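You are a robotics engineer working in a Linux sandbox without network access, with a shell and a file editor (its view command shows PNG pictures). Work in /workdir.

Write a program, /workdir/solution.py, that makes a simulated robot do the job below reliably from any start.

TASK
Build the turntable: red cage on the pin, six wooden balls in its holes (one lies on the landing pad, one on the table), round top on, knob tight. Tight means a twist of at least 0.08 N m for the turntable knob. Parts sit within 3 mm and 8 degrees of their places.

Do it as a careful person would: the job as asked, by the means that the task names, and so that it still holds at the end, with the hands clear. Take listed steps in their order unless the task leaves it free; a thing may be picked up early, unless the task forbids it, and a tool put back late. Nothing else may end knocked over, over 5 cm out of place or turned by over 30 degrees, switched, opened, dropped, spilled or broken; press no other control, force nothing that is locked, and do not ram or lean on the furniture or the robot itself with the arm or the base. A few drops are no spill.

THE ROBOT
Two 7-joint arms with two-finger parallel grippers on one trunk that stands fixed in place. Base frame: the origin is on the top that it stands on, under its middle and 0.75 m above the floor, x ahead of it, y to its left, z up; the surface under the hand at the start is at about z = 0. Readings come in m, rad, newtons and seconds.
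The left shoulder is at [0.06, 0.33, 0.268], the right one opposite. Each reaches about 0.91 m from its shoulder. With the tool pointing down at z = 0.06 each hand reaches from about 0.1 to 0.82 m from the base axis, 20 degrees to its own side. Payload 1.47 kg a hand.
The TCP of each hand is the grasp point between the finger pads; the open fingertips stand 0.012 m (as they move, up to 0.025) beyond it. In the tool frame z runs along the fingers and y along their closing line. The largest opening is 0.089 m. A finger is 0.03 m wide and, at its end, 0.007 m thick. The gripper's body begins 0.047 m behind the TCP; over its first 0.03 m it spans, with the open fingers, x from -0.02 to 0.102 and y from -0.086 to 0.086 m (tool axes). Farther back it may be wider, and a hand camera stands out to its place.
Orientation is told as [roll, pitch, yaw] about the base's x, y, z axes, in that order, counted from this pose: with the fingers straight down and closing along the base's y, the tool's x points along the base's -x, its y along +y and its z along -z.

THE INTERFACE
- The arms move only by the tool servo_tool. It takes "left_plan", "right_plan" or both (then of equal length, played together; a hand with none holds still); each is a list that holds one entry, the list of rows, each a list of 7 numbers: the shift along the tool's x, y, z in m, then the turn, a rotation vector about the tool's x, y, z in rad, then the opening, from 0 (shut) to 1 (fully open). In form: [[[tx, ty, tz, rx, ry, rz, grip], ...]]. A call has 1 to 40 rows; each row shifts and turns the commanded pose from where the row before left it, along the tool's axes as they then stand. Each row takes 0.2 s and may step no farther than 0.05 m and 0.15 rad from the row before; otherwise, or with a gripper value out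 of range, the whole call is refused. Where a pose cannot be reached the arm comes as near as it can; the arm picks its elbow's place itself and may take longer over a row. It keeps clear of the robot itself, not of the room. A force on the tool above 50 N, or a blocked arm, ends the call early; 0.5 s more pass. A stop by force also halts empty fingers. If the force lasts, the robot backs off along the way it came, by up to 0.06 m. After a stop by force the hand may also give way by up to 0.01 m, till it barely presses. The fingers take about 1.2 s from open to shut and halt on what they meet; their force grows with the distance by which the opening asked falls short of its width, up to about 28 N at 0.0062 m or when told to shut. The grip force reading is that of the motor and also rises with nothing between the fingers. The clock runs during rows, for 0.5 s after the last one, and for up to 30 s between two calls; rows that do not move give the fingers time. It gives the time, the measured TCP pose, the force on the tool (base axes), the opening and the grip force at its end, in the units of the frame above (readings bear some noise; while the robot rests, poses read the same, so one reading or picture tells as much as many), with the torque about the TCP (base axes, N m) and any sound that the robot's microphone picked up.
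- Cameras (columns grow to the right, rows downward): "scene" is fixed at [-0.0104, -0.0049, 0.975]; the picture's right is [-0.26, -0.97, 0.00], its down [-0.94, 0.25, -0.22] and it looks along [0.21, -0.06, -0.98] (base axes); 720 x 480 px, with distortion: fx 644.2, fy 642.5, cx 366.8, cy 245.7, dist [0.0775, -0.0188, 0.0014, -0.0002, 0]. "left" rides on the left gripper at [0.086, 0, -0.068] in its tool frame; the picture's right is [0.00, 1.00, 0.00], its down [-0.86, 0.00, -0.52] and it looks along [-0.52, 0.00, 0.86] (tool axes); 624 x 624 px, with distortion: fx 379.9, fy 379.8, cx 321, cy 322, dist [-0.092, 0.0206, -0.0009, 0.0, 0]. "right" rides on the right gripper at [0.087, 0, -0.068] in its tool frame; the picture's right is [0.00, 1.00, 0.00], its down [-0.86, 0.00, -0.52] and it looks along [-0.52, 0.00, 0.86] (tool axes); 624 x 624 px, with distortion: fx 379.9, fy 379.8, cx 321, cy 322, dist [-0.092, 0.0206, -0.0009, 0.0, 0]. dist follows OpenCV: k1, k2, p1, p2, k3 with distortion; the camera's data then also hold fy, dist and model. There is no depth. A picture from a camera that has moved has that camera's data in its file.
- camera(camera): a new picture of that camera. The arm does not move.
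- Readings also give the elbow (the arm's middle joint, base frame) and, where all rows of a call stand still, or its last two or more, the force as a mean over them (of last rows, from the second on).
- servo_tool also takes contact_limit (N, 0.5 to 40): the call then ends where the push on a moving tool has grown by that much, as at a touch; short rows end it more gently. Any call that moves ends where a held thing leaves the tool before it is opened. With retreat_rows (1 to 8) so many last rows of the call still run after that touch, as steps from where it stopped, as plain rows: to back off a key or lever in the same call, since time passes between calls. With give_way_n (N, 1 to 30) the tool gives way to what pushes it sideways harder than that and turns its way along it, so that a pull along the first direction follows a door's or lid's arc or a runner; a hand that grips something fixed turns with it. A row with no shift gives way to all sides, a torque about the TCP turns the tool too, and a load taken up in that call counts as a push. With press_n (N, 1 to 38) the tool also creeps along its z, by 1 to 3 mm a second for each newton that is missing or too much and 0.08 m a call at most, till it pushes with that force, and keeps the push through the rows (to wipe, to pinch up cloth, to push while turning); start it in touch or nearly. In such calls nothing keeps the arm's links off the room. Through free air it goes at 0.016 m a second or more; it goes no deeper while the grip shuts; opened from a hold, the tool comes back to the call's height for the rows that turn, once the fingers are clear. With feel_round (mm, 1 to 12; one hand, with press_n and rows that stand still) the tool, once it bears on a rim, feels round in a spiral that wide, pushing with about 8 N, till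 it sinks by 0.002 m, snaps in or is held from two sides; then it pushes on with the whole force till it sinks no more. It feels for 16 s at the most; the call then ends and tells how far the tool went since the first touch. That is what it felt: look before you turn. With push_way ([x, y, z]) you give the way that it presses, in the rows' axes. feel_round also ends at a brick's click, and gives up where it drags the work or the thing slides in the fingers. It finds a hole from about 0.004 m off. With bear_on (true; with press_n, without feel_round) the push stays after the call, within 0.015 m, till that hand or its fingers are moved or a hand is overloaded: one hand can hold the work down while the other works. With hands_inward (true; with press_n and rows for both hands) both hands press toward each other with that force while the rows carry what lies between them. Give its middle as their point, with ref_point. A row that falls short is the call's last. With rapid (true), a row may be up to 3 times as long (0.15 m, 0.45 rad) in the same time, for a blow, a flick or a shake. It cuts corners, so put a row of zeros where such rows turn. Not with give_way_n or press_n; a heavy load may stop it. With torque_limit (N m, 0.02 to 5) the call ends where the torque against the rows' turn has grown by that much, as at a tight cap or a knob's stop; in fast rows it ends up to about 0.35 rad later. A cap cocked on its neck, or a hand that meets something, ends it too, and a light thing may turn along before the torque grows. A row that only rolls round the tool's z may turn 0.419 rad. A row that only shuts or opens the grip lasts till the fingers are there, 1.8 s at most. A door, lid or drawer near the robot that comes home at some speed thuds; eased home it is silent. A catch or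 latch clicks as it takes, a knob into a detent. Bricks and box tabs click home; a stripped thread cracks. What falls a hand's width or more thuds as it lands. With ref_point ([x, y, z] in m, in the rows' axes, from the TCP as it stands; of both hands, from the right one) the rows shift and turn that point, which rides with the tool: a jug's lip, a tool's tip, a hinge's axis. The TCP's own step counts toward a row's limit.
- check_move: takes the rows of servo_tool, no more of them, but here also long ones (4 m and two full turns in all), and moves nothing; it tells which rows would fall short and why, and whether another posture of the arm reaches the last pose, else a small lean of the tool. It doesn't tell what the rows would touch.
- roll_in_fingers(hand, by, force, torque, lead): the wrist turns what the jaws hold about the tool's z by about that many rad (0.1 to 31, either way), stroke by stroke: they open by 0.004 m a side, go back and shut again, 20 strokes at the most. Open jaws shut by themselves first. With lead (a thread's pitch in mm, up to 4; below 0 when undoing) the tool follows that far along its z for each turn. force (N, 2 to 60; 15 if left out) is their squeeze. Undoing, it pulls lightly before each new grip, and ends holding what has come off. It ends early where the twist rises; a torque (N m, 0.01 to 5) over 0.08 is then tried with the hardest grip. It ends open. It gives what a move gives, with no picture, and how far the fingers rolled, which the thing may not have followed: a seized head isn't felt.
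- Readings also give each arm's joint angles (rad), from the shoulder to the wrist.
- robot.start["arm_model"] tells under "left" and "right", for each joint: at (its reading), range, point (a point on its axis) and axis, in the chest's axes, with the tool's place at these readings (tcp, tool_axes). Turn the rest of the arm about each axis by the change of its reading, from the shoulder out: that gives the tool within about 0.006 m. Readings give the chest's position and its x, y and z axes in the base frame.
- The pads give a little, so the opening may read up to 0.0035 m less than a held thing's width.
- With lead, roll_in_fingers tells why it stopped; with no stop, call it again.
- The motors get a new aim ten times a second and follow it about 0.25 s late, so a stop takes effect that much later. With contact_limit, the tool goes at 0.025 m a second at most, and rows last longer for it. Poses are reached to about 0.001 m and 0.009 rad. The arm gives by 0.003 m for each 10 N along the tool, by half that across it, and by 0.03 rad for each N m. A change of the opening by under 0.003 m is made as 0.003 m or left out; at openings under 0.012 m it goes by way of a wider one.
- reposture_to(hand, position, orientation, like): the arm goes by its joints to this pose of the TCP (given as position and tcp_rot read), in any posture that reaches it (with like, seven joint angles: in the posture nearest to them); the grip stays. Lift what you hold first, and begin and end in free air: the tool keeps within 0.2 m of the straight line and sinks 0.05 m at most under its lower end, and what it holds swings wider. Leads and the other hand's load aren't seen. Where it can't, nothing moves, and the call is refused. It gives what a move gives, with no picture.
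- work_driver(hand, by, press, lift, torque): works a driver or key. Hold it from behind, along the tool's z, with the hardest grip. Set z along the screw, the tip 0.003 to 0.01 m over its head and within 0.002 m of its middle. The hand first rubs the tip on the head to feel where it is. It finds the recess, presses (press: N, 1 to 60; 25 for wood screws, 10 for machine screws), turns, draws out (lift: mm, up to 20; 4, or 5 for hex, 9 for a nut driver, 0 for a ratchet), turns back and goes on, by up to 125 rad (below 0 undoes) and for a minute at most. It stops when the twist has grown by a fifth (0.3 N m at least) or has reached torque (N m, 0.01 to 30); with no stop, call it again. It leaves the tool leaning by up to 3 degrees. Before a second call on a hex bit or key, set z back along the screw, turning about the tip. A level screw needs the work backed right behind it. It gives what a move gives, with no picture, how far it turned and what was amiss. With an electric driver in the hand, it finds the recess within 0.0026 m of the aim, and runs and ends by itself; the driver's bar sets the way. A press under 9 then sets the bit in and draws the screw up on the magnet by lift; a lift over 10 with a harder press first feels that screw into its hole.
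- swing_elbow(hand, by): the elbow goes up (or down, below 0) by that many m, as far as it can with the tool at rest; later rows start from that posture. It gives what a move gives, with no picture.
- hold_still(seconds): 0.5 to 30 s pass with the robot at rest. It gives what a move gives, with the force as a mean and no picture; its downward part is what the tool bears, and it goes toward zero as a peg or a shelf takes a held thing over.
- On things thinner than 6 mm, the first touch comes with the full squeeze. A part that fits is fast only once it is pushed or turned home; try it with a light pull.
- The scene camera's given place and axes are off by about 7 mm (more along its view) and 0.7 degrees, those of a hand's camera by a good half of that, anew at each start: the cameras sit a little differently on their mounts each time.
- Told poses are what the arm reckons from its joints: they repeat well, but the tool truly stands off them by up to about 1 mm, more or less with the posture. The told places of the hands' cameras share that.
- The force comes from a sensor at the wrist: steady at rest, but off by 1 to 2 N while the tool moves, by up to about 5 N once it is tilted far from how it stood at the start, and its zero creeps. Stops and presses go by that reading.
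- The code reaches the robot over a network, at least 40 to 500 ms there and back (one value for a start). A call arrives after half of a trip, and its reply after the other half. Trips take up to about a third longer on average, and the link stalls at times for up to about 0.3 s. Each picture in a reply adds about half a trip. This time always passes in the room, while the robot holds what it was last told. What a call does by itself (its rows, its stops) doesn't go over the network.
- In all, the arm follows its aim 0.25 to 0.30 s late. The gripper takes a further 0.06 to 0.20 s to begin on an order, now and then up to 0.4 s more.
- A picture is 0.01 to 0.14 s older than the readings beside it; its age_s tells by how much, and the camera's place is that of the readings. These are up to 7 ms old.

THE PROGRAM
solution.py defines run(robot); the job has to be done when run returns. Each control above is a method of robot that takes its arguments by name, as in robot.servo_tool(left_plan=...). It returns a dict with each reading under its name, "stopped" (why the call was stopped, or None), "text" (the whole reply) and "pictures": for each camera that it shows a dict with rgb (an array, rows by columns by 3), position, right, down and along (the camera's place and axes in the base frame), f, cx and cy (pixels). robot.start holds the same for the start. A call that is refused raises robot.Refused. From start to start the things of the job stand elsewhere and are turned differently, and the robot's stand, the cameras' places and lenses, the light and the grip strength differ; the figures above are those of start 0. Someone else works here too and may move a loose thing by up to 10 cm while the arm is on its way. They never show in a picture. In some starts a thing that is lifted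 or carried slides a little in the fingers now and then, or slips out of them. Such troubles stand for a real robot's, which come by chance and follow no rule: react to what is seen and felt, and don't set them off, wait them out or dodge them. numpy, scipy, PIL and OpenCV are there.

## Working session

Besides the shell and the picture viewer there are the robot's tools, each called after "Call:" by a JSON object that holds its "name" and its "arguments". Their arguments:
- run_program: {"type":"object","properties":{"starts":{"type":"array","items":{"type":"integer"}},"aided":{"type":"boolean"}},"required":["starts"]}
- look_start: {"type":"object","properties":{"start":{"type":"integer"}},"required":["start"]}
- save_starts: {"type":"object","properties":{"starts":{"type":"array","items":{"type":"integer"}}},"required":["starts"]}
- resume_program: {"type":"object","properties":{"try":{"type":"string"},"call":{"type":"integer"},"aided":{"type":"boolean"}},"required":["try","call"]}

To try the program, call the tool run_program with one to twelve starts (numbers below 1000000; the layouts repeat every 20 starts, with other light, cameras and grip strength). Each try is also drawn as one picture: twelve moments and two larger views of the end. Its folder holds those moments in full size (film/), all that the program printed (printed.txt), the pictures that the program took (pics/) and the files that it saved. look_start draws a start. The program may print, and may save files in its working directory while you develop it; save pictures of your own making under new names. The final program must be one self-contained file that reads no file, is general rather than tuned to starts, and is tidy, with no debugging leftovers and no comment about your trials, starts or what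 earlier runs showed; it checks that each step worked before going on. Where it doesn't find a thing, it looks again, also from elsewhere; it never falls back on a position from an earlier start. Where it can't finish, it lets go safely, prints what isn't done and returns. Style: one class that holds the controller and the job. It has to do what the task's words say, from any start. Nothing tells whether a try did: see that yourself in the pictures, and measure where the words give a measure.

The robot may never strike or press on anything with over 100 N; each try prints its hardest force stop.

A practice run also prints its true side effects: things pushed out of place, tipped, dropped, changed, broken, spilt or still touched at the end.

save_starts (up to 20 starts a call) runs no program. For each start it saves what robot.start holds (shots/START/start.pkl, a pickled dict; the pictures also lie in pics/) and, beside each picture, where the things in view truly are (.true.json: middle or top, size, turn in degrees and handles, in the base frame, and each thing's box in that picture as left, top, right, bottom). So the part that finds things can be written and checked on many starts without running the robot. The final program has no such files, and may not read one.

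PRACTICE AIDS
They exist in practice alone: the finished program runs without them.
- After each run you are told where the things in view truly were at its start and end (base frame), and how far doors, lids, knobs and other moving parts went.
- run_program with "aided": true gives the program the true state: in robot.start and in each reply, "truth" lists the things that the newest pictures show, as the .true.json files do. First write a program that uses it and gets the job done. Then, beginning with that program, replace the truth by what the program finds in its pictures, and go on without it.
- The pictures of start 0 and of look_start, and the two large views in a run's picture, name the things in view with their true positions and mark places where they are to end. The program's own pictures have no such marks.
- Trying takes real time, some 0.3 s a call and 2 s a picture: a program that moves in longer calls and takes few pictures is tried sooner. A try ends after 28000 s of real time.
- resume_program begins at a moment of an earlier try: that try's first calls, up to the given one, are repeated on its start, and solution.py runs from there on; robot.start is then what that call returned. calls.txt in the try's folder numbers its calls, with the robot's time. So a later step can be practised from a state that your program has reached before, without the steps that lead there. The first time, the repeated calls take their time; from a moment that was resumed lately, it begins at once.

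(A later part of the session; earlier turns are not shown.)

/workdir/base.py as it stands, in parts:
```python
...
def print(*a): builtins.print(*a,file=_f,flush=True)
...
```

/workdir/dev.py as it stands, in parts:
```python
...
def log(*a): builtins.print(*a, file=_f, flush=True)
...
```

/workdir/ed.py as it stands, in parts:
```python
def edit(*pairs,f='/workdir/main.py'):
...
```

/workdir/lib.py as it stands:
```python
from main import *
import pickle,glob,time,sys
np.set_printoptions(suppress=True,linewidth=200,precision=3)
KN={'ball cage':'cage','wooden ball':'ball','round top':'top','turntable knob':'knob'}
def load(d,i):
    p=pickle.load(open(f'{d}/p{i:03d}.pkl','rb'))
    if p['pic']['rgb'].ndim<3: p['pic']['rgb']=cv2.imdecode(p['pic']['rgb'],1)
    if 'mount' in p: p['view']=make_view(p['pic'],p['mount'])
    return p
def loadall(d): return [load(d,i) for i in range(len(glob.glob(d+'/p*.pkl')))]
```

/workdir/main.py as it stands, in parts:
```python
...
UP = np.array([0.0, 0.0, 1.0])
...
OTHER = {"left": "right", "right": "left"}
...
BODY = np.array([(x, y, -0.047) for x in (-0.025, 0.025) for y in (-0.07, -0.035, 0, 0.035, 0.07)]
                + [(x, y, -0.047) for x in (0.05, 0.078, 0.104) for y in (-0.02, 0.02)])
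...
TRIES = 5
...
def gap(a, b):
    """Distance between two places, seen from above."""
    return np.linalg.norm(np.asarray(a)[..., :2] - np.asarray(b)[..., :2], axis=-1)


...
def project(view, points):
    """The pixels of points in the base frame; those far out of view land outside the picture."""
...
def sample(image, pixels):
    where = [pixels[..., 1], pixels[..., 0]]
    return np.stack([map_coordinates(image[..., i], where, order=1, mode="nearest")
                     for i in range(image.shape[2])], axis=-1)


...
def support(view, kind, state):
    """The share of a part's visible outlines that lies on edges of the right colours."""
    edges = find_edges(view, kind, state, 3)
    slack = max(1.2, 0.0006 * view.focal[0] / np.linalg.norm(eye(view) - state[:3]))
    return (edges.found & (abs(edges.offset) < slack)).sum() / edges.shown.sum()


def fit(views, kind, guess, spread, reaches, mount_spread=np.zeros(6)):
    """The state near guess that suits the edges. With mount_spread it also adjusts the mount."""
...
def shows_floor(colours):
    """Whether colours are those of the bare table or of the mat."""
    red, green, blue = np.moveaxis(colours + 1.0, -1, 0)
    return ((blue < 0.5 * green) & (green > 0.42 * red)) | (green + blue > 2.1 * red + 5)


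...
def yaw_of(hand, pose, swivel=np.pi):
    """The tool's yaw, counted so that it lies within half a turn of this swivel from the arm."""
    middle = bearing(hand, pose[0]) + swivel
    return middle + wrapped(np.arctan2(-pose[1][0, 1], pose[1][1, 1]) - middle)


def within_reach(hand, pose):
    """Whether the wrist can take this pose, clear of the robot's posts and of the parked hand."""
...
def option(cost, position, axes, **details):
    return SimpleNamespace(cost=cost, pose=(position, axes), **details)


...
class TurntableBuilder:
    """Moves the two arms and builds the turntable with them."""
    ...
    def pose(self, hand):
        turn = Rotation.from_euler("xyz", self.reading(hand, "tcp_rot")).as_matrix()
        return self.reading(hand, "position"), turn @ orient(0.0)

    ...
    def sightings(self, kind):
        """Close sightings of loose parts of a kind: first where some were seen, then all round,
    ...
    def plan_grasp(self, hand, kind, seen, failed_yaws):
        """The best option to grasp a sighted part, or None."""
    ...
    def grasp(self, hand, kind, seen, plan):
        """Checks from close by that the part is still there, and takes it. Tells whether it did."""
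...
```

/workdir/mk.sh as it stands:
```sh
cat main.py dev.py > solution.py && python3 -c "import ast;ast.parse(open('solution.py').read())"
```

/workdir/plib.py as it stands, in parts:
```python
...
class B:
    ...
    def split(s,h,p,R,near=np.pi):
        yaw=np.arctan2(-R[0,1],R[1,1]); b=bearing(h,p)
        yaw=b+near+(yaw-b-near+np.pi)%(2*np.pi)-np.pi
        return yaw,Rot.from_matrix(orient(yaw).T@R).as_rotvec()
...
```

```bash
cd /workdir && cp main.py main_v2.py && python3 - <<'E'
from ed import edit
edit('''            state = fit([view], kind, state, [0.001] * 3 + [0] * 3, (4, 2))
            if support(view, kind, state) > 0.25:
''','''            if support(view, kind, fit([view], kind, state, [0.001] * 3 + [0] * 3, (4, 2))) > 0.25:
''',
'''    points = pose[0] + np.vstack([fingers, BODY]) @ pose[1].T
    weights = np.where(points[:, 2] < 0.06, 3.0, 0.5)
    points[:, 2] = state[2]
    colours = np.array([sample(view.rgb, project(view, points)) for view in views])
    taken = ~shows_floor(colours).any(0)
    dark = taken & (colours.max((0, 2)) < 70)
    return 3 * taken[:12].mean() + (weights * taken + 4 * dark)[12:].mean()
''','''    costs = []
    for shape, low, high, dark in ((fingers, 3, 3, 0), (BODY, 3, 0.5, 6), (BEHIND, 0, 0, 4)):
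        points = pose[0] + shape @ pose[1].T
        weights = np.where(points[:, 2] < 0.06, low, high)
        points[:, 2] = state[2]
        colours = np.array([sample(view.rgb, project(view, points)) for view in views])
        costs.append(np.mean(~shows_floor(colours).any(0) * (weights + dark * (colours.max((0, 2)) < 70))))
    return sum(costs)
''',
'''WIDEST = 0.089
''','''BEHIND = np.array([(x, y, -0.08) for x in (-0.038, -0.048) for y in (-0.07, -0.035, 0, 0.035, 0.07)])
WIDEST = 0.089
''',
'''# The robot. BODY outlines the underside of a gripper and its camera in the tool frame.
''','''# The robot. In the tool frame, BODY outlines the underside of a gripper and its camera, and
# BEHIND the room that its back needs next to something tall.
''',
'''    def plan_grasp(self, hand, kind, seen, failed_yaws):
        """The best option to grasp a sighted part, or None."""''','''    def plan_grasp(self, hand, kind, seen, failures):
        """The best option to grasp a sighted part, unlike those that have failed, or None."""''',
'''                        + sum(np.cos(yaw - failed) ** 2 for failed in failed_yaws)
''','''                        + sum(np.cos(yaw - failed.yaw) ** 2 / (1 + 5 * abs(lean - failed.lean))
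                              for failed in failures)
''',
'options.append(option(cost, *pose, lean=lean))','options.append(option(cost, *pose, yaw=yaw, lean=lean))',
('        failed_yaws = []\n','        raise RuntimeError(f"no loose'),'''        failures = []
        for hand, seen in self.sightings(kind):
            plan = self.plan_grasp(hand, kind, seen, failures)
            if plan is None:
                hand = OTHER[hand]
                plan = self.plan_grasp(hand, kind, seen, failures)
            if plan is not None:
                if self.grasp(hand, kind, seen, plan):
                    return
                failures.append(plan)
                if len(failures) < TRIES:
                    self.leads[kind].insert(0, seen.state)
''')
E
cat ed.py; sed -n '/def fetch/,/def sweep/p' main.py
cat > t23.py <<'E'
from lib import *
import re, main, main_v2
from multiprocessing import Pool
def plan(M,hand,kind,seen,stand,fails=()):
    b=M.TurntableBuilder.__new__(M.TurntableBuilder); b.stand=stand
    b.choose=lambda h,o: min([c for c in o if M.within_reach(h,c.pose)],key=lambda c:c.cost+0.1*abs(yaw_of(h,c.pose)),default=None)
    return b.plan_grasp(hand,kind,seen,list(fails))
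def one(d):
    out=[]; L=open(d+'/log.txt').read().split('\n'); seen=[]; done=[]
    for n,l in enumerate(L):
        m=re.match(r'\s+SPOT (\w+) \[(.*)\] .* pics (\d+) (\d+)',l)
        if m: kind=m[1]; pics=int(m[3]),int(m[4]); seen=[]; tgt=np.array(m[2].split(),float)
        m=re.match(r'\s+SEEN \w+ \S+ \[(.*?)\]',l)
        if m: seen.append(np.array(m[1].split(),float))
        m=re.match(r'\s+PLAN (\w+)',l)
        if m and seen:
            st=min(seen,key=lambda s:gap(s,tgt))
            if any(gap(st,q)<0.005 for q in done): continue
            done.append(st)
            A,B=[load(d,i) for i in pics]; s=SimpleNamespace(state=st,views=[A['view'],B['view']]); h=m[1]
            a=plan(main_v2,h,kind,s,A['stand']); b=plan(main,h,kind,s,A['stand'])
            f=lambda c: c and '(y %.2f l %.2f c %.2f)'%(yaw_of(h,c.pose),c.lean,c.cost)
            if a and (abs(a.pose[1]-b.pose[1]).max()>0.01 or st[1]-A['stand']['left'][1]>0.3):
                fl=[b]
                if st[1]-A['stand']['left'][1]>0.3:
                    for _ in range(3): fl.append(plan(main,h,kind,s,A['stand'],fl))
                out.append(f'{d[5:]} {pics[0]} {kind} {st[:3]} old {f(a)} new '+' '.join(map(f,fl)))
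    return out
if __name__=='__main__':
    for r in Pool(2).imap(one,sys.argv[1:]): print('\n'.join(r))
E
time python3 t23.py runs/017* runs/016*
```

```text
def edit(*pairs,f='/workdir/main.py'):
    s=open(f).read()
    for a,b in zip(pairs[::2],pairs[1::2]):
        if isinstance(a,tuple):
            i=s.index(a[0]); j=s.index(a[1],i+1); s=s[:i]+b+s[j:]
        else:
            assert s.count(a)==1,(s.count(a),a); s=s.replace(a,b)
    open(f,'w').write(s)
    def fetch(self, kind):
        """Finds a loose part of this kind and grasps it."""
        failures = []
        for hand, seen in self.sightings(kind):
            plan = self.plan_grasp(hand, kind, seen, failures)
            if plan is None:
                hand = OTHER[hand]
                plan = self.plan_grasp(hand, kind, seen, failures)
            if plan is not None:
                if self.grasp(hand, kind, seen, plan):
                    return
                failures.append(plan)
                if len(failures) < TRIES:
                    self.leads[kind].insert(0, seen.state)
        raise RuntimeError(f"no loose {kind} could be found and grasped")

    def sweep(self, hand):
017_start120 22 ball [ 0.26  -0.086  0.019] old (y 0.00 l 0.00 c 0.06) new (y -0.17 l 0.00 c 0.11)
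017_start120 34 ball [0.274 0.158 0.008] old (y 0.00 l 0.00 c 0.00) new (y 0.00 l 0.00 c 0.00) (y 1.40 l 0.00 c 0.45) (y 0.00 l 0.14 c 0.89) (y 1.40 l 0.14 c 1.34)
017_start201 12 cage [0.31  0.099 0.013] old (y 0.00 l 0.00 c 3.25) new (y 0.00 l 0.07 c 3.39)
017_start201 46 ball [0.311 0.247 0.009] old (y 0.00 l 0.00 c 0.00) new (y 0.17 l 0.00 c 0.05) (y 1.57 l 0.00 c 0.50) (y 0.00 l 0.07 c 0.86) (y 0.00 l 0.35 c 1.50)
017_start201 52 ball [ 0.309 -0.034  0.019] old (y 0.00 l 0.00 c 0.06) new (y -0.17 l 0.00 c 0.11)
017_start201 60 top [ 0.252 -0.323  0.013] old (y 0.35 l 0.28 c 3.91) new (y 0.35 l 0.42 c 4.19)
017_start205 12 cage [0.311 0.098 0.013] old (y 0.17 l 0.00 c 3.24) new (y 0.00 l 0.14 c 3.53)
017_start205 22 ball [0.311 0.009 0.017] old (y -0.52 l 0.00 c 0.53) new (y 1.05 l 0.14 c 0.94)
017_start205 34 ball [0.357 0.214 0.009] old (y 0.00 l 0.00 c 0.03) new (y 0.52 l 0.00 c 0.16) (y 1.92 l 0.00 c 0.61) (y 0.52 l 0.07 c 1.06) (y 1.92 l 0.14 c 1.48)
017_start205 40 ball [ 0.263 -0.035  0.015] old (y 0.17 l 0.00 c 0.11) new (y 0.00 l 0.00 c 0.28)
017_start205 46 ball [ 0.311 -0.035  0.015] old (y 0.00 l 0.00 c 0.41) new (y 0.70 l 0.14 c 1.02)
017_start205 60 top [ 0.236 -0.31   0.012] old (y 0.70 l 0.42 c 4.27) new (y 0.87 l 0.42 c 4.35)
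017_start206 34 ball [ 0.309 -0.036  0.016] old (y 0.00 l 0.00 c 0.12) new (y 0.70 l 0.07 c 0.41)
017_start206 40 ball [0.354 0.254 0.009] old (y 0.52 l 0.00 c 0.16) new (y 0.52 l -0.21 c 1.00) (y 0.87 l -0.07 c 1.86) (y 2.44 l -0.07 c 1.89) (y 0.52 l -0.28 c 2.51)
017_start206 53 ball [0.309 0.009 0.019] old (y 0.00 l 0.00 c 0.00) new (y 0.00 l -0.07 c 0.28)
017_start210 12 cage [0.31  0.098 0.014] old (y 0.00 l 0.00 c 3.25) new (y 0.00 l 0.07 c 3.39)
017_start210 22 ball [0.353 0.195 0.011] old (y 0.00 l 0.00 c 0.00) new (y 0.35 l 0.00 c 0.10) (y 1.57 l 0.00 c 0.59) (y 0.35 l 0.14 c 1.04) (y 0.00 l -0.14 c 1.45)
017_start210 34 ball [0.263 0.008 0.015] old (y 0.00 l 0.00 c 0.00) new (y 0.17 l 0.00 c 0.05)
017_start210 46 ball [ 0.311 -0.036  0.015] old (y 0.00 l 0.00 c 0.12) new (y 0.35 l 0.00 c 0.20)
017_start210 60 top [ 0.219 -0.275  0.01 ] old (y 0.87 l 0.42 c 4.32) new (y 1.05 l 0.42 c 4.37)
017_start211 12 cage [0.261 0.048 0.013] old (y 0.00 l 0.00 c 3.22) new (y 0.00 l 0.07 c 3.39)
017_start211 22 ball [0.271 0.166 0.009] old (y 0.00 l 0.00 c 0.00) new (y 0.00 l 0.00 c 0.00) (y 1.40 l 0.00 c 0.45) (y 0.00 l 0.14 c 0.89) (y 1.57 l 0.14 c 1.32)
017_start211 28 ball [ 0.26  -0.042  0.013] old (y 0.00 l 0.00 c 0.06) new (y 0.00 l -0.07 c 0.28)
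017_start211 60 top [ 0.292 -0.399  0.014] old (y 0.17 l 0.00 c 3.27) new (y 0.35 l 0.00 c 3.29)
017_start212 28 ball [0.32  0.213 0.009] old (y 0.00 l 0.00 c 0.00) new (y 0.00 l 0.00 c 0.00) (y 1.40 l 0.00 c 0.45) (y 0.00 l 0.14 c 0.89) (y 1.57 l 0.14 c 1.32)
017_start213 22 ball [0.283 0.251 0.011] old (y 0.17 l 0.00 c 0.05) new (y 0.17 l 0.00 c 0.05) (y 1.57 l 0.00 c 0.50) (y 0.35 l 0.07 c 1.05) (y 1.92 l 0.07 c 1.42)
017_start213 28 ball [ 0.259 -0.036  0.018] old (y 0.00 l 0.00 c 0.12) new (y 0.35 l 0.00 c 0.20)
017_start213 40 ball [0.259 0.008 0.017] old (y 0.00 l 0.00 c 0.06) new (y 0.17 l 0.00 c 0.08)
016_start107 12 cage [0.26  0.048 0.014] old (y -0.52 l 0.00 c 3.13) new (y 0.00 l 0.07 c 3.39)
016_start107 22 ball [0.266 0.179 0.01 ] old (y 0.00 l 0.00 c 0.00) new (y 0.00 l 0.00 c 0.00) (y 1.40 l 0.00 c 0.45) (y 0.00 l 0.07 c 0.90) (y 1.57 l 0.07 c 1.33)
016_start107 60 top [ 0.197 -0.407  0.013] old (y 0.17 l 0.42 c 4.14) new (y 0.00 l 0.49 c 4.23)
016_start118 12 cage [0.261 0.048 0.013] old (y 0.00 l 0.00 c 3.25) new (y 0.00 l 0.07 c 3.39)
016_start118 22 ball [0.299 0.147 0.009] old (y 0.00 l 0.00 c 0.00) new (y 0.17 l 0.00 c 0.05) (y 1.40 l 0.00 c 0.54) (y 0.00 l 0.28 c 0.98) (y 0.00 l -0.07 c 1.38)
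016_start118 40 ball [ 0.261 -0.086  0.015] old (y 0.00 l 0.00 c 0.12) new (y 0.00 l -0.07 c 0.34)
016_start118 46 ball [ 0.261 -0.042  0.015] old (y 0.00 l 0.00 c 0.06) new (y -0.17 l 0.00 c 0.08)
016_start118 60 top [ 0.242 -0.379  0.016] old (y 0.35 l 0.14 c 3.57) new (y 0.52 l 0.14 c 3.66)
016_start120 12 cage [0.261 0.048 0.012] old (y -0.35 l 0.00 c 3.04) new (y 0.00 l 0.00 c 3.25)
016_start120 22 ball [0.274 0.158 0.008] old (y 0.00 l 0.00 c 0.00) new (y 0.00 l 0.00 c 0.00) (y 1.40 l 0.00 c 0.45) (y 0.00 l 0.14 c 0.89) (y 1.40 l 0.14 c 1.34)
016_start137 12 cage [0.21  0.047 0.013] old (y 0.17 l 0.07 c 3.47) new (y -0.70 l 0.14 c 3.74)
016_start137 22 ball [0.21  0.172 0.008] old (y 0.00 l 0.07 c 0.14) new (y 0.00 l 0.07 c 0.14) (y 1.22 l -0.07 c 0.72) (y 0.00 l 0.14 c 1.08) (y 4.89 l 0.07 c 1.05)
016_start137 34 ball [ 0.21  -0.087  0.015] old (y 0.87 l 0.00 c 1.23) new (y 0.00 l -0.07 c 2.15)
016_start137 40 ball [ 0.211 -0.043  0.015] old (y 0.00 l -0.07 c 0.56) new (y 1.22 l 0.14 c 1.24)
016_start137 52 ball [ 0.162 -0.087  0.015] old (y 0.00 l 0.00 c 0.03) new (y 0.17 l -0.07 c 0.36)
016_start137 60 top [ 0.197 -0.379  0.017] old (y 0.35 l 0.35 c 4.09) new (y 0.17 l 0.42 c 4.20)
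real	0m54.594s
user	1m42.474s
sys	0m0.291s
```

```bash
cd /workdir && python3 - <<'E'
from ed import edit
edit(('def clutter(','class TurntableBuilder'),'''def covered(views, points, height, darker_than=256):
    """For each point, whether all views show something other than floor there at this height."""
    points = np.c_[points[:, :2], np.full(len(points), height)]
    colours = np.array([sample(view.rgb, project(view, points)) for view in views])
    return np.all(~shows_floor(colours) & (colours.max(-1) < darker_than), axis=0)


def clutter(views, pose, state, opening):
    """How much the fingers and the gripper would overhang other things, above all tall dark ones."""
    fingers = [(x, side * (opening / 2 + y), 0.02)
               for x in (-0.016, 0, 0.016) for y in (0.003, 0.01) for side in (-1, 1)]
    fingers, body, behind = (pose[0] + shape @ pose[1].T for shape in (fingers, BODY, BEHIND))
    overhang = covered(views, body, state[2]) * np.where(body[:, 2] < 0.06, 3.0, 0.5)
    return (3 * covered(views, fingers, state[2]).mean() + overhang.mean()
            + covered(views, body, 0.09, 70).sum() + 3 * covered(views, behind, 0.09, 70).mean())


''',
'for x in (-0.038, -0.048)','for x in (-0.03, -0.038)')
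E
time python3 t23.py runs/017* runs/016* runs/015*
```

```text
017_start120 34 ball [0.274 0.158 0.008] old (y 0.00 l 0.00 c 0.00) new (y 0.00 l 0.00 c 0.00) (y 1.40 l 0.00 c 0.45) (y 0.00 l 0.28 c 0.99) (y 0.00 l -0.07 c 1.41)
017_start120 40 ball [ 0.212 -0.086  0.019] old (y 0.00 l 0.00 c 0.06) new (y -0.17 l 0.00 c 0.11)
017_start120 62 top [ 0.193 -0.379  0.013] old (y 0.70 l 0.63 c 4.81) new (y 0.52 l 0.56 c 4.62)
017_start201 12 cage [0.31  0.099 0.013] old (y 0.00 l 0.00 c 3.25) new (y -0.17 l 0.07 c 3.16)
017_start201 40 ball [ 0.262 -0.035  0.018] old (y 0.00 l 0.00 c 0.03) new (y -0.17 l 0.00 c 0.11)
017_start201 46 ball [0.311 0.247 0.009] old (y 0.00 l 0.00 c 0.00) new (y 0.35 l 0.00 c 0.10) (y 0.87 l 0.07 c 0.96) (y 5.41 l 0.00 c 0.70) (y 0.17 l -0.14 c 1.62)
017_start205 22 ball [0.311 0.009 0.017] old (y -0.52 l 0.00 c 0.53) new (y 0.17 l 0.07 c 0.54)
017_start205 34 ball [0.357 0.214 0.009] old (y 0.00 l 0.00 c 0.03) new (y 0.70 l 0.00 c 0.21) (y 0.00 l -0.14 c 0.91) (y 0.52 l 0.07 c 1.38) (y 1.22 l -0.21 c 1.90)
017_start205 46 ball [ 0.311 -0.035  0.015] old (y 0.00 l 0.00 c 0.41) new (y 0.17 l 0.00 c 0.48)
017_start205 52 ball [ 0.494 -0.012  0.028] old (y -0.17 l 0.00 c 3.27) new (y 0.00 l 0.00 c 3.22)
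017_start205 60 top [ 0.236 -0.31   0.012] old (y 0.70 l 0.42 c 4.27) new (y 0.52 l 0.35 c 4.11)
017_start206 22 ball [0.261 0.008 0.016] old (y -0.17 l 0.00 c 0.08) new (y 0.17 l 0.00 c 0.08)
017_start206 40 ball [0.354 0.254 0.009] old (y 0.52 l 0.00 c 0.16) new (y 0.70 l -0.21 c 1.05) (y 0.52 l -0.28 c 2.00) (y 0.17 l 0.00 c 2.75) (y 1.05 l -0.42 c 3.03)
017_start210 12 cage [0.31  0.098 0.014] old (y 0.00 l 0.00 c 3.25) new (y -0.17 l 0.00 c 3.24)
017_start210 22 ball [0.353 0.195 0.011] old (y 0.00 l 0.00 c 0.00) new (y 0.35 l 0.00 c 0.10) (y 0.00 l -0.07 c 0.93) (y 1.05 l 0.00 c 1.09) (y 4.89 l 0.21 c 1.15)
017_start210 40 ball [ 0.263 -0.036  0.014] old (y 0.00 l 0.00 c 0.03) new (y -0.17 l 0.00 c 0.08)
017_start211 22 ball [0.271 0.166 0.009] old (y 0.00 l 0.00 c 0.00) new (y 0.17 l 0.00 c 0.05) (y 1.22 l 0.00 c 0.62) (y 0.00 l 0.21 c 0.95) (y 0.00 l -0.07 c 1.50)
017_start211 28 ball [ 0.26  -0.042  0.013] old (y 0.00 l 0.00 c 0.06) new (y 0.35 l 0.00 c 0.20)
017_start211 52 ball [ 0.213 -0.086  0.014] old (y 0.00 l 0.00 c 0.03) new (y -0.17 l 0.00 c 0.11)
017_start211 60 top [ 0.292 -0.399  0.014] old (y 0.17 l 0.00 c 3.27) new (y 0.00 l 0.00 c 3.25)
017_start211 68 knob [ 0.311 -0.064  0.011] old (y -0.17 l 0.00 c 0.11) new (y 0.00 l 0.00 c 0.12)
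017_start212 12 cage [0.31  0.097 0.013] old (y 0.00 l 0.00 c 3.19) new (y -0.17 l 0.07 c 2.91)
017_start212 28 ball [0.32  0.213 0.009] old (y 0.00 l 0.00 c 0.00) new (y 0.00 l 0.00 c 0.00) (y 1.22 l 0.00 c 0.48) (y 0.00 l 0.14 c 0.94) (y 1.57 l 0.07 c 1.27)
017_start213 22 ball [0.283 0.251 0.011] old (y 0.17 l 0.00 c 0.05) new (y 0.70 l 0.00 c 0.21) (y 0.00 l 0.07 c 0.91) (y 1.57 l 0.07 c 0.92) (y 0.00 l 0.00 c 1.66)
016_start107 22 ball [0.266 0.179 0.01 ] old (y 0.00 l 0.00 c 0.00) new (y 0.35 l 0.00 c 0.10) (y 0.00 l -0.07 c 0.93) (y 1.92 l 0.14 c 0.91) (y 1.05 l 0.00 c 1.33)
016_start107 46 ball [ 0.212 -0.086  0.016] old (y 0.00 l 0.00 c 0.03) new (y 0.17 l 0.00 c 0.08)
016_start118 12 cage [0.261 0.048 0.013] old (y 0.00 l 0.00 c 3.25) new (y -0.17 l 0.00 c 3.33)
016_start118 22 ball [0.299 0.147 0.009] old (y 0.00 l 0.00 c 0.00) new (y 0.35 l 0.00 c 0.14) (y 1.22 l 0.00 c 0.78) (y -0.35 l -0.07 c 1.12) (y 0.52 l 0.21 c 1.51)
016_start118 28 ball [ 0.427 -0.049  0.027] old (y 0.17 l 0.00 c 3.24) new (y 0.00 l 0.00 c 3.22)
016_start118 60 top [ 0.242 -0.379  0.016] old (y 0.35 l 0.14 c 3.57) new (y 0.17 l 0.14 c 3.52)
016_start118 68 knob [ 0.31  -0.064  0.011] old (y -0.17 l 0.00 c 0.11) new (y 0.00 l 0.00 c 0.09)
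016_start120 22 ball [0.274 0.158 0.008] old (y 0.00 l 0.00 c 0.00) new (y 0.00 l 0.00 c 0.00) (y 1.40 l 0.00 c 0.45) (y 0.00 l 0.28 c 0.99) (y 0.00 l -0.07 c 1.41)
016_start120 34 ball [ 0.261 -0.086  0.018] old (y 0.00 l 0.00 c 0.06) new (y -0.17 l 0.00 c 0.11)
016_start137 12 cage [0.21  0.047 0.013] old (y 0.17 l 0.07 c 3.47) new (y 0.17 l 0.00 c 3.30)
016_start137 22 ball [0.21  0.172 0.008] old (y 0.00 l 0.07 c 0.14) new (y 0.35 l 0.14 c 0.38) (y 1.40 l -0.07 c 0.82) (y -0.17 l 0.21 c 1.03) (y 5.06 l 0.07 c 1.09)
016_start137 28 ball [ 0.39  -0.037  0.028] old (y 0.17 l 0.00 c 3.24) new (y 0.35 l 0.00 c 3.10)
016_start137 34 ball [ 0.21  -0.087  0.015] old (y 0.87 l 0.00 c 1.23) new (y 0.70 l 0.00 c 1.18)
016_start137 40 ball [ 0.211 -0.043  0.015] old (y 0.00 l -0.07 c 0.56) new (y -0.70 l 0.00 c 0.74)
016_start137 52 ball [ 0.162 -0.087  0.015] old (y 0.00 l 0.00 c 0.03) new (y 0.00 l -0.07 c 0.31)
016_start137 73 knob [ 0.251 -0.011  0.012] old (y -0.17 l 0.00 c 0.15) new (y 0.00 l 0.00 c 0.09)
015_start100 12 cage [0.26  0.048 0.013] old (y 0.17 l 0.00 c 3.27) new (y -0.17 l 0.00 c 3.27)
015_start100 22 ball [0.274 0.159 0.009] old (y 0.00 l 0.00 c 0.00) new (y 0.00 l 0.00 c 0.00) (y 1.40 l 0.00 c 0.45) (y 0.00 l 0.28 c 0.99) (y 0.00 l -0.07 c 1.41)
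015_start100 28 ball [ 0.261 -0.086  0.014] old (y 0.17 l 0.00 c 0.68) new (y -0.17 l 0.00 c 1.28)
015_start100 34 ball [ 0.26  -0.042  0.014] old (y 0.17 l 0.00 c 0.36) new (y 1.22 l 0.00 c 0.55)
015_start100 48 ball [ 0.445 -0.073  0.027] old (y -0.35 l 0.00 c 3.32) new (y -0.17 l 0.00 c 3.33)
015_start100 56 ball [ 0.213 -0.042  0.014] old (y 0.17 l 0.00 c 0.08) new (y 0.00 l 0.00 c 0.25)
015_start100 64 top [ 0.194 -0.379  0.013] old (y 0.70 l 0.63 c 4.75) new (y 0.52 l 0.56 c 4.56)
015_start102 28 ball [0.343 0.227 0.012] old (y 0.00 l 0.00 c 0.03) new (y 0.52 l 0.00 c 0.16) (y 0.70 l 0.14 c 1.06) (y 0.00 l -0.21 c 1.42) (y 1.05 l -0.07 c 1.73)
015_start102 52 ball [ 0.492 -0.016  0.03 ] old (y -0.17 l 0.00 c 3.24) new (y 0.00 l 0.00 c 3.22)
015_start109 22 ball [0.3   0.195 0.01 ] old (y 0.00 l 0.00 c 0.00) new (y 0.00 l 0.00 c 0.00) (y 1.40 l 0.00 c 0.45) (y 0.00 l 0.14 c 0.89) (y 1.40 l 0.14 c 1.34)
015_start117 22 ball [0.211 0.172 0.009] old (y 0.00 l 0.07 c 0.14) new (y 0.35 l 0.07 c 0.24) (y -0.17 l 0.21 c 0.91) (y 1.40 l -0.07 c 0.85) (y 5.06 l 0.07 c 1.09)
015_start117 40 ball [ 0.163 -0.086  0.015] old (y 0.00 l 0.00 c 0.03) new (y 0.17 l 0.00 c 0.11)
015_start119 28 ball [0.227 0.145 0.01 ] old (y 0.00 l 0.00 c 0.00) new (y 0.52 l 0.00 c 0.16) (y -0.17 l 0.00 c 0.97) (y 0.87 l 0.07 c 1.24) (y -0.17 l 0.28 c 1.73)
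015_start119 34 ball [ 0.161 -0.136  0.015] old (y 0.00 l 0.00 c 0.03) new (y -0.17 l 0.00 c 0.11)
015_start119 60 top [ 0.232 -0.434  0.015] old (y 0.35 l 0.14 c 3.57) new (y 0.00 l 0.14 c 3.53)
015_start119 68 knob [ 0.284 -0.117  0.012] old (y 0.52 l 0.00 c 0.19) new (y 0.00 l 0.00 c 0.06)
real	1m41.854s
user	3m11.953s
sys	0m0.510s
```

```bash
cd /workdir && python3 - <<'E'
from ed import edit
edit(('def covered(','class TurntableBuilder'),'''def obstacles(views, points, height):
    """For each point, whether the views show a thing under it at this height, and whether that
    is a tall, dark one."""
    low, high = (np.array([sample(view.rgb, project(view, points * [1, 1, 0] + level * UP))
                           for view in views]) for level in (height, 0.09))
    taken = ~shows_floor(low).any(0)
    return taken, taken & ~shows_floor(high).any(0) & (np.maximum(low, high).max((0, 2)) < 90)


def clutter(views, pose, state, opening):
    """How much the fingers and the gripper would overhang other things, above all tall ones."""
    fingers = [(x, side * (opening / 2 + y), 0.02)
               for x in (-0.016, 0, 0.016) for y in (0.003, 0.01) for side in (-1, 1)]
    fingers, body, behind = (pose[0] + shape @ pose[1].T for shape in (fingers, BODY, BEHIND))
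    taken, tall = obstacles(views, body, state[2])
    return (np.mean(taken * np.where(body[:, 2] < 0.06, 3.0, 0.5)) + tall.sum()
            + 3 * obstacles(views, fingers, state[2])[0].mean()
            + 3 * obstacles(views, behind, state[2])[1].mean())


''',
'for x in (-0.03, -0.038)','for x in (-0.036, -0.046)')
E
time python3 t23.py runs/017* runs/016* runs/015*
```

```text
017_start120 34 ball [0.274 0.158 0.008] old (y 0.00 l 0.00 c 0.00) new (y 0.00 l 0.00 c 0.00) (y 1.40 l 0.00 c 0.45) (y 0.00 l 0.14 c 0.89) (y 1.40 l 0.14 c 1.34)
017_start120 62 top [ 0.193 -0.379  0.013] old (y 0.70 l 0.63 c 4.81) new (y 0.52 l 0.56 c 4.62)
017_start201 12 cage [0.31  0.099 0.013] old (y 0.00 l 0.00 c 3.25) new (y -0.17 l 0.07 c 3.16)
017_start201 46 ball [0.311 0.247 0.009] old (y 0.00 l 0.00 c 0.00) new (y 0.17 l 0.00 c 0.05) (y 1.05 l 0.00 c 0.73) (y 5.41 l 0.00 c 0.63) (y 0.35 l 0.14 c 1.37)
017_start205 22 ball [0.311 0.009 0.017] old (y -0.52 l 0.00 c 0.53) new (y 0.35 l 0.00 c 0.45)
017_start205 34 ball [0.357 0.214 0.009] old (y 0.00 l 0.00 c 0.03) new (y 0.52 l 0.00 c 0.16) (y 1.92 l 0.00 c 0.61) (y 0.35 l 0.28 c 1.07) (y 0.17 l -0.14 c 1.46)
017_start205 46 ball [ 0.311 -0.035  0.015] old (y 0.00 l 0.00 c 0.41) new (y 0.35 l 0.14 c 0.45)
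017_start205 52 ball [ 0.494 -0.012  0.028] old (y -0.17 l 0.00 c 3.27) new (y 0.00 l 0.00 c 3.22)
017_start205 60 top [ 0.236 -0.31   0.012] old (y 0.70 l 0.42 c 4.27) new (y 0.52 l 0.35 c 4.11)
017_start206 40 ball [0.354 0.254 0.009] old (y 0.52 l 0.00 c 0.16) new (y 0.70 l -0.07 c 0.79) (y 0.52 l -0.21 c 1.57) (y 0.17 l 0.07 c 2.23) (y 4.89 l 0.63 c 1.79)
017_start210 22 ball [0.353 0.195 0.011] old (y 0.00 l 0.00 c 0.00) new (y 0.17 l 0.00 c 0.08) (y 1.57 l 0.00 c 0.50) (y 0.00 l -0.07 c 1.00) (y 1.22 l 0.14 c 1.37)
017_start211 22 ball [0.271 0.166 0.009] old (y 0.00 l 0.00 c 0.00) new (y 0.00 l 0.00 c 0.00) (y 1.40 l 0.00 c 0.45) (y 0.00 l 0.07 c 0.90) (y 1.57 l 0.07 c 1.33)
017_start211 60 top [ 0.292 -0.399  0.014] old (y 0.17 l 0.00 c 3.27) new (y 0.00 l 0.00 c 3.25)
017_start212 12 cage [0.31  0.097 0.013] old (y 0.00 l 0.00 c 3.19) new (y -0.17 l 0.07 c 2.91)
017_start212 28 ball [0.32  0.213 0.009] old (y 0.00 l 0.00 c 0.00) new (y 0.00 l 0.00 c 0.00) (y 1.40 l 0.00 c 0.45) (y 0.00 l 0.14 c 0.89) (y 1.57 l 0.14 c 1.32)
017_start213 22 ball [0.283 0.251 0.011] old (y 0.17 l 0.00 c 0.05) new (y 0.52 l 0.00 c 0.16) (y 1.57 l 0.00 c 0.72) (y 0.52 l -0.07 c 1.36) (y 2.62 l 0.00 c 1.47)
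016_start107 22 ball [0.266 0.179 0.01 ] old (y 0.00 l 0.00 c 0.00) new (y 0.00 l 0.00 c 0.00) (y 1.22 l 0.00 c 0.48) (y 0.17 l 0.14 c 1.05) (y 1.92 l 0.07 c 1.26)
016_start118 22 ball [0.299 0.147 0.009] old (y 0.00 l 0.00 c 0.00) new (y 0.17 l 0.00 c 0.05) (y 1.57 l 0.00 c 0.50) (y 0.00 l -0.07 c 1.00) (y 0.35 l 0.14 c 1.45)
016_start118 28 ball [ 0.427 -0.049  0.027] old (y 0.17 l 0.00 c 3.24) new (y 0.00 l 0.00 c 3.22)
016_start118 60 top [ 0.242 -0.379  0.016] old (y 0.35 l 0.14 c 3.57) new (y 0.17 l 0.14 c 3.52)
016_start118 68 knob [ 0.31  -0.064  0.011] old (y -0.17 l 0.00 c 0.11) new (y 0.00 l 0.00 c 0.09)
016_start120 22 ball [0.274 0.158 0.008] old (y 0.00 l 0.00 c 0.00) new (y 0.00 l 0.00 c 0.00) (y 1.40 l 0.00 c 0.45) (y 0.00 l 0.14 c 0.89) (y 1.40 l 0.14 c 1.34)
016_start137 12 cage [0.21  0.047 0.013] old (y 0.17 l 0.07 c 3.47) new (y 0.00 l 0.14 c 3.56)
016_start137 22 ball [0.21  0.172 0.008] old (y 0.00 l 0.07 c 0.14) new (y 0.00 l 0.07 c 0.14) (y 1.22 l -0.07 c 0.72) (y -0.35 l 0.14 c 1.04) (y 0.70 l 0.21 c 1.47)
016_start137 28 ball [ 0.39  -0.037  0.028] old (y 0.17 l 0.00 c 3.24) new (y 0.35 l 0.00 c 3.10)
016_start137 34 ball [ 0.21  -0.087  0.015] old (y 0.87 l 0.00 c 1.23) new (y -0.52 l 0.00 c 1.13)
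016_start137 40 ball [ 0.211 -0.043  0.015] old (y 0.00 l -0.07 c 0.56) new (y 0.17 l 0.07 c 0.54)
016_start137 73 knob [ 0.251 -0.011  0.012] old (y -0.17 l 0.00 c 0.15) new (y 0.00 l 0.00 c 0.09)
015_start100 12 cage [0.26  0.048 0.013] old (y 0.17 l 0.00 c 3.27) new (y -0.17 l 0.00 c 3.27)
015_start100 22 ball [0.274 0.159 0.009] old (y 0.00 l 0.00 c 0.00) new (y 0.00 l 0.00 c 0.00) (y 1.40 l 0.00 c 0.45) (y 0.00 l 0.14 c 0.89) (y 1.57 l 0.14 c 1.32)
015_start100 28 ball [ 0.261 -0.086  0.014] old (y 0.17 l 0.00 c 0.68) new (y 0.87 l -0.07 c 1.07)
015_start100 34 ball [ 0.26  -0.042  0.014] old (y 0.17 l 0.00 c 0.36) new (y -0.35 l 0.07 c 0.62)
015_start100 48 ball [ 0.445 -0.073  0.027] old (y -0.35 l 0.00 c 3.32) new (y -0.17 l 0.00 c 3.33)
015_start100 64 top [ 0.194 -0.379  0.013] old (y 0.70 l 0.63 c 4.75) new (y 0.52 l 0.56 c 4.56)
015_start102 28 ball [0.343 0.227 0.012] old (y 0.00 l 0.00 c 0.03) new (y 0.35 l 0.00 c 0.10) (y 1.92 l 0.00 c 0.58) (y 0.52 l 0.14 c 1.03) (y 0.17 l -0.14 c 1.57)
015_start102 52 ball [ 0.492 -0.016  0.03 ] old (y -0.17 l 0.00 c 3.24) new (y 0.00 l 0.00 c 3.22)
015_start109 22 ball [0.3   0.195 0.01 ] old (y 0.00 l 0.00 c 0.00) new (y 0.00 l 0.00 c 0.00) (y 1.40 l 0.00 c 0.45) (y 0.00 l 0.14 c 0.89) (y 1.40 l 0.14 c 1.34)
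015_start117 22 ball [0.211 0.172 0.009] old (y 0.00 l 0.07 c 0.14) new (y 0.00 l 0.07 c 0.14) (y 1.22 l -0.07 c 0.72) (y -0.35 l 0.14 c 1.04) (y 0.70 l 0.21 c 1.47)
015_start119 28 ball [0.227 0.145 0.01 ] old (y 0.00 l 0.00 c 0.00) new (y 0.35 l 0.00 c 0.10) (y 1.57 l 0.00 c 0.62) (y -0.17 l 0.07 c 0.80) (y 0.70 l 0.14 c 1.56)
015_start119 60 top [ 0.232 -0.434  0.015] old (y 0.35 l 0.14 c 3.57) new (y 0.00 l 0.14 c 3.53)
015_start119 68 knob [ 0.284 -0.117  0.012] old (y 0.52 l 0.00 c 0.19) new (y 0.00 l 0.00 c 0.06)
real	2m5.191s
user	4m4.512s
sys	0m0.439s
```

```bash
cd /workdir && sh mk.sh
```

```text
(no output)
```

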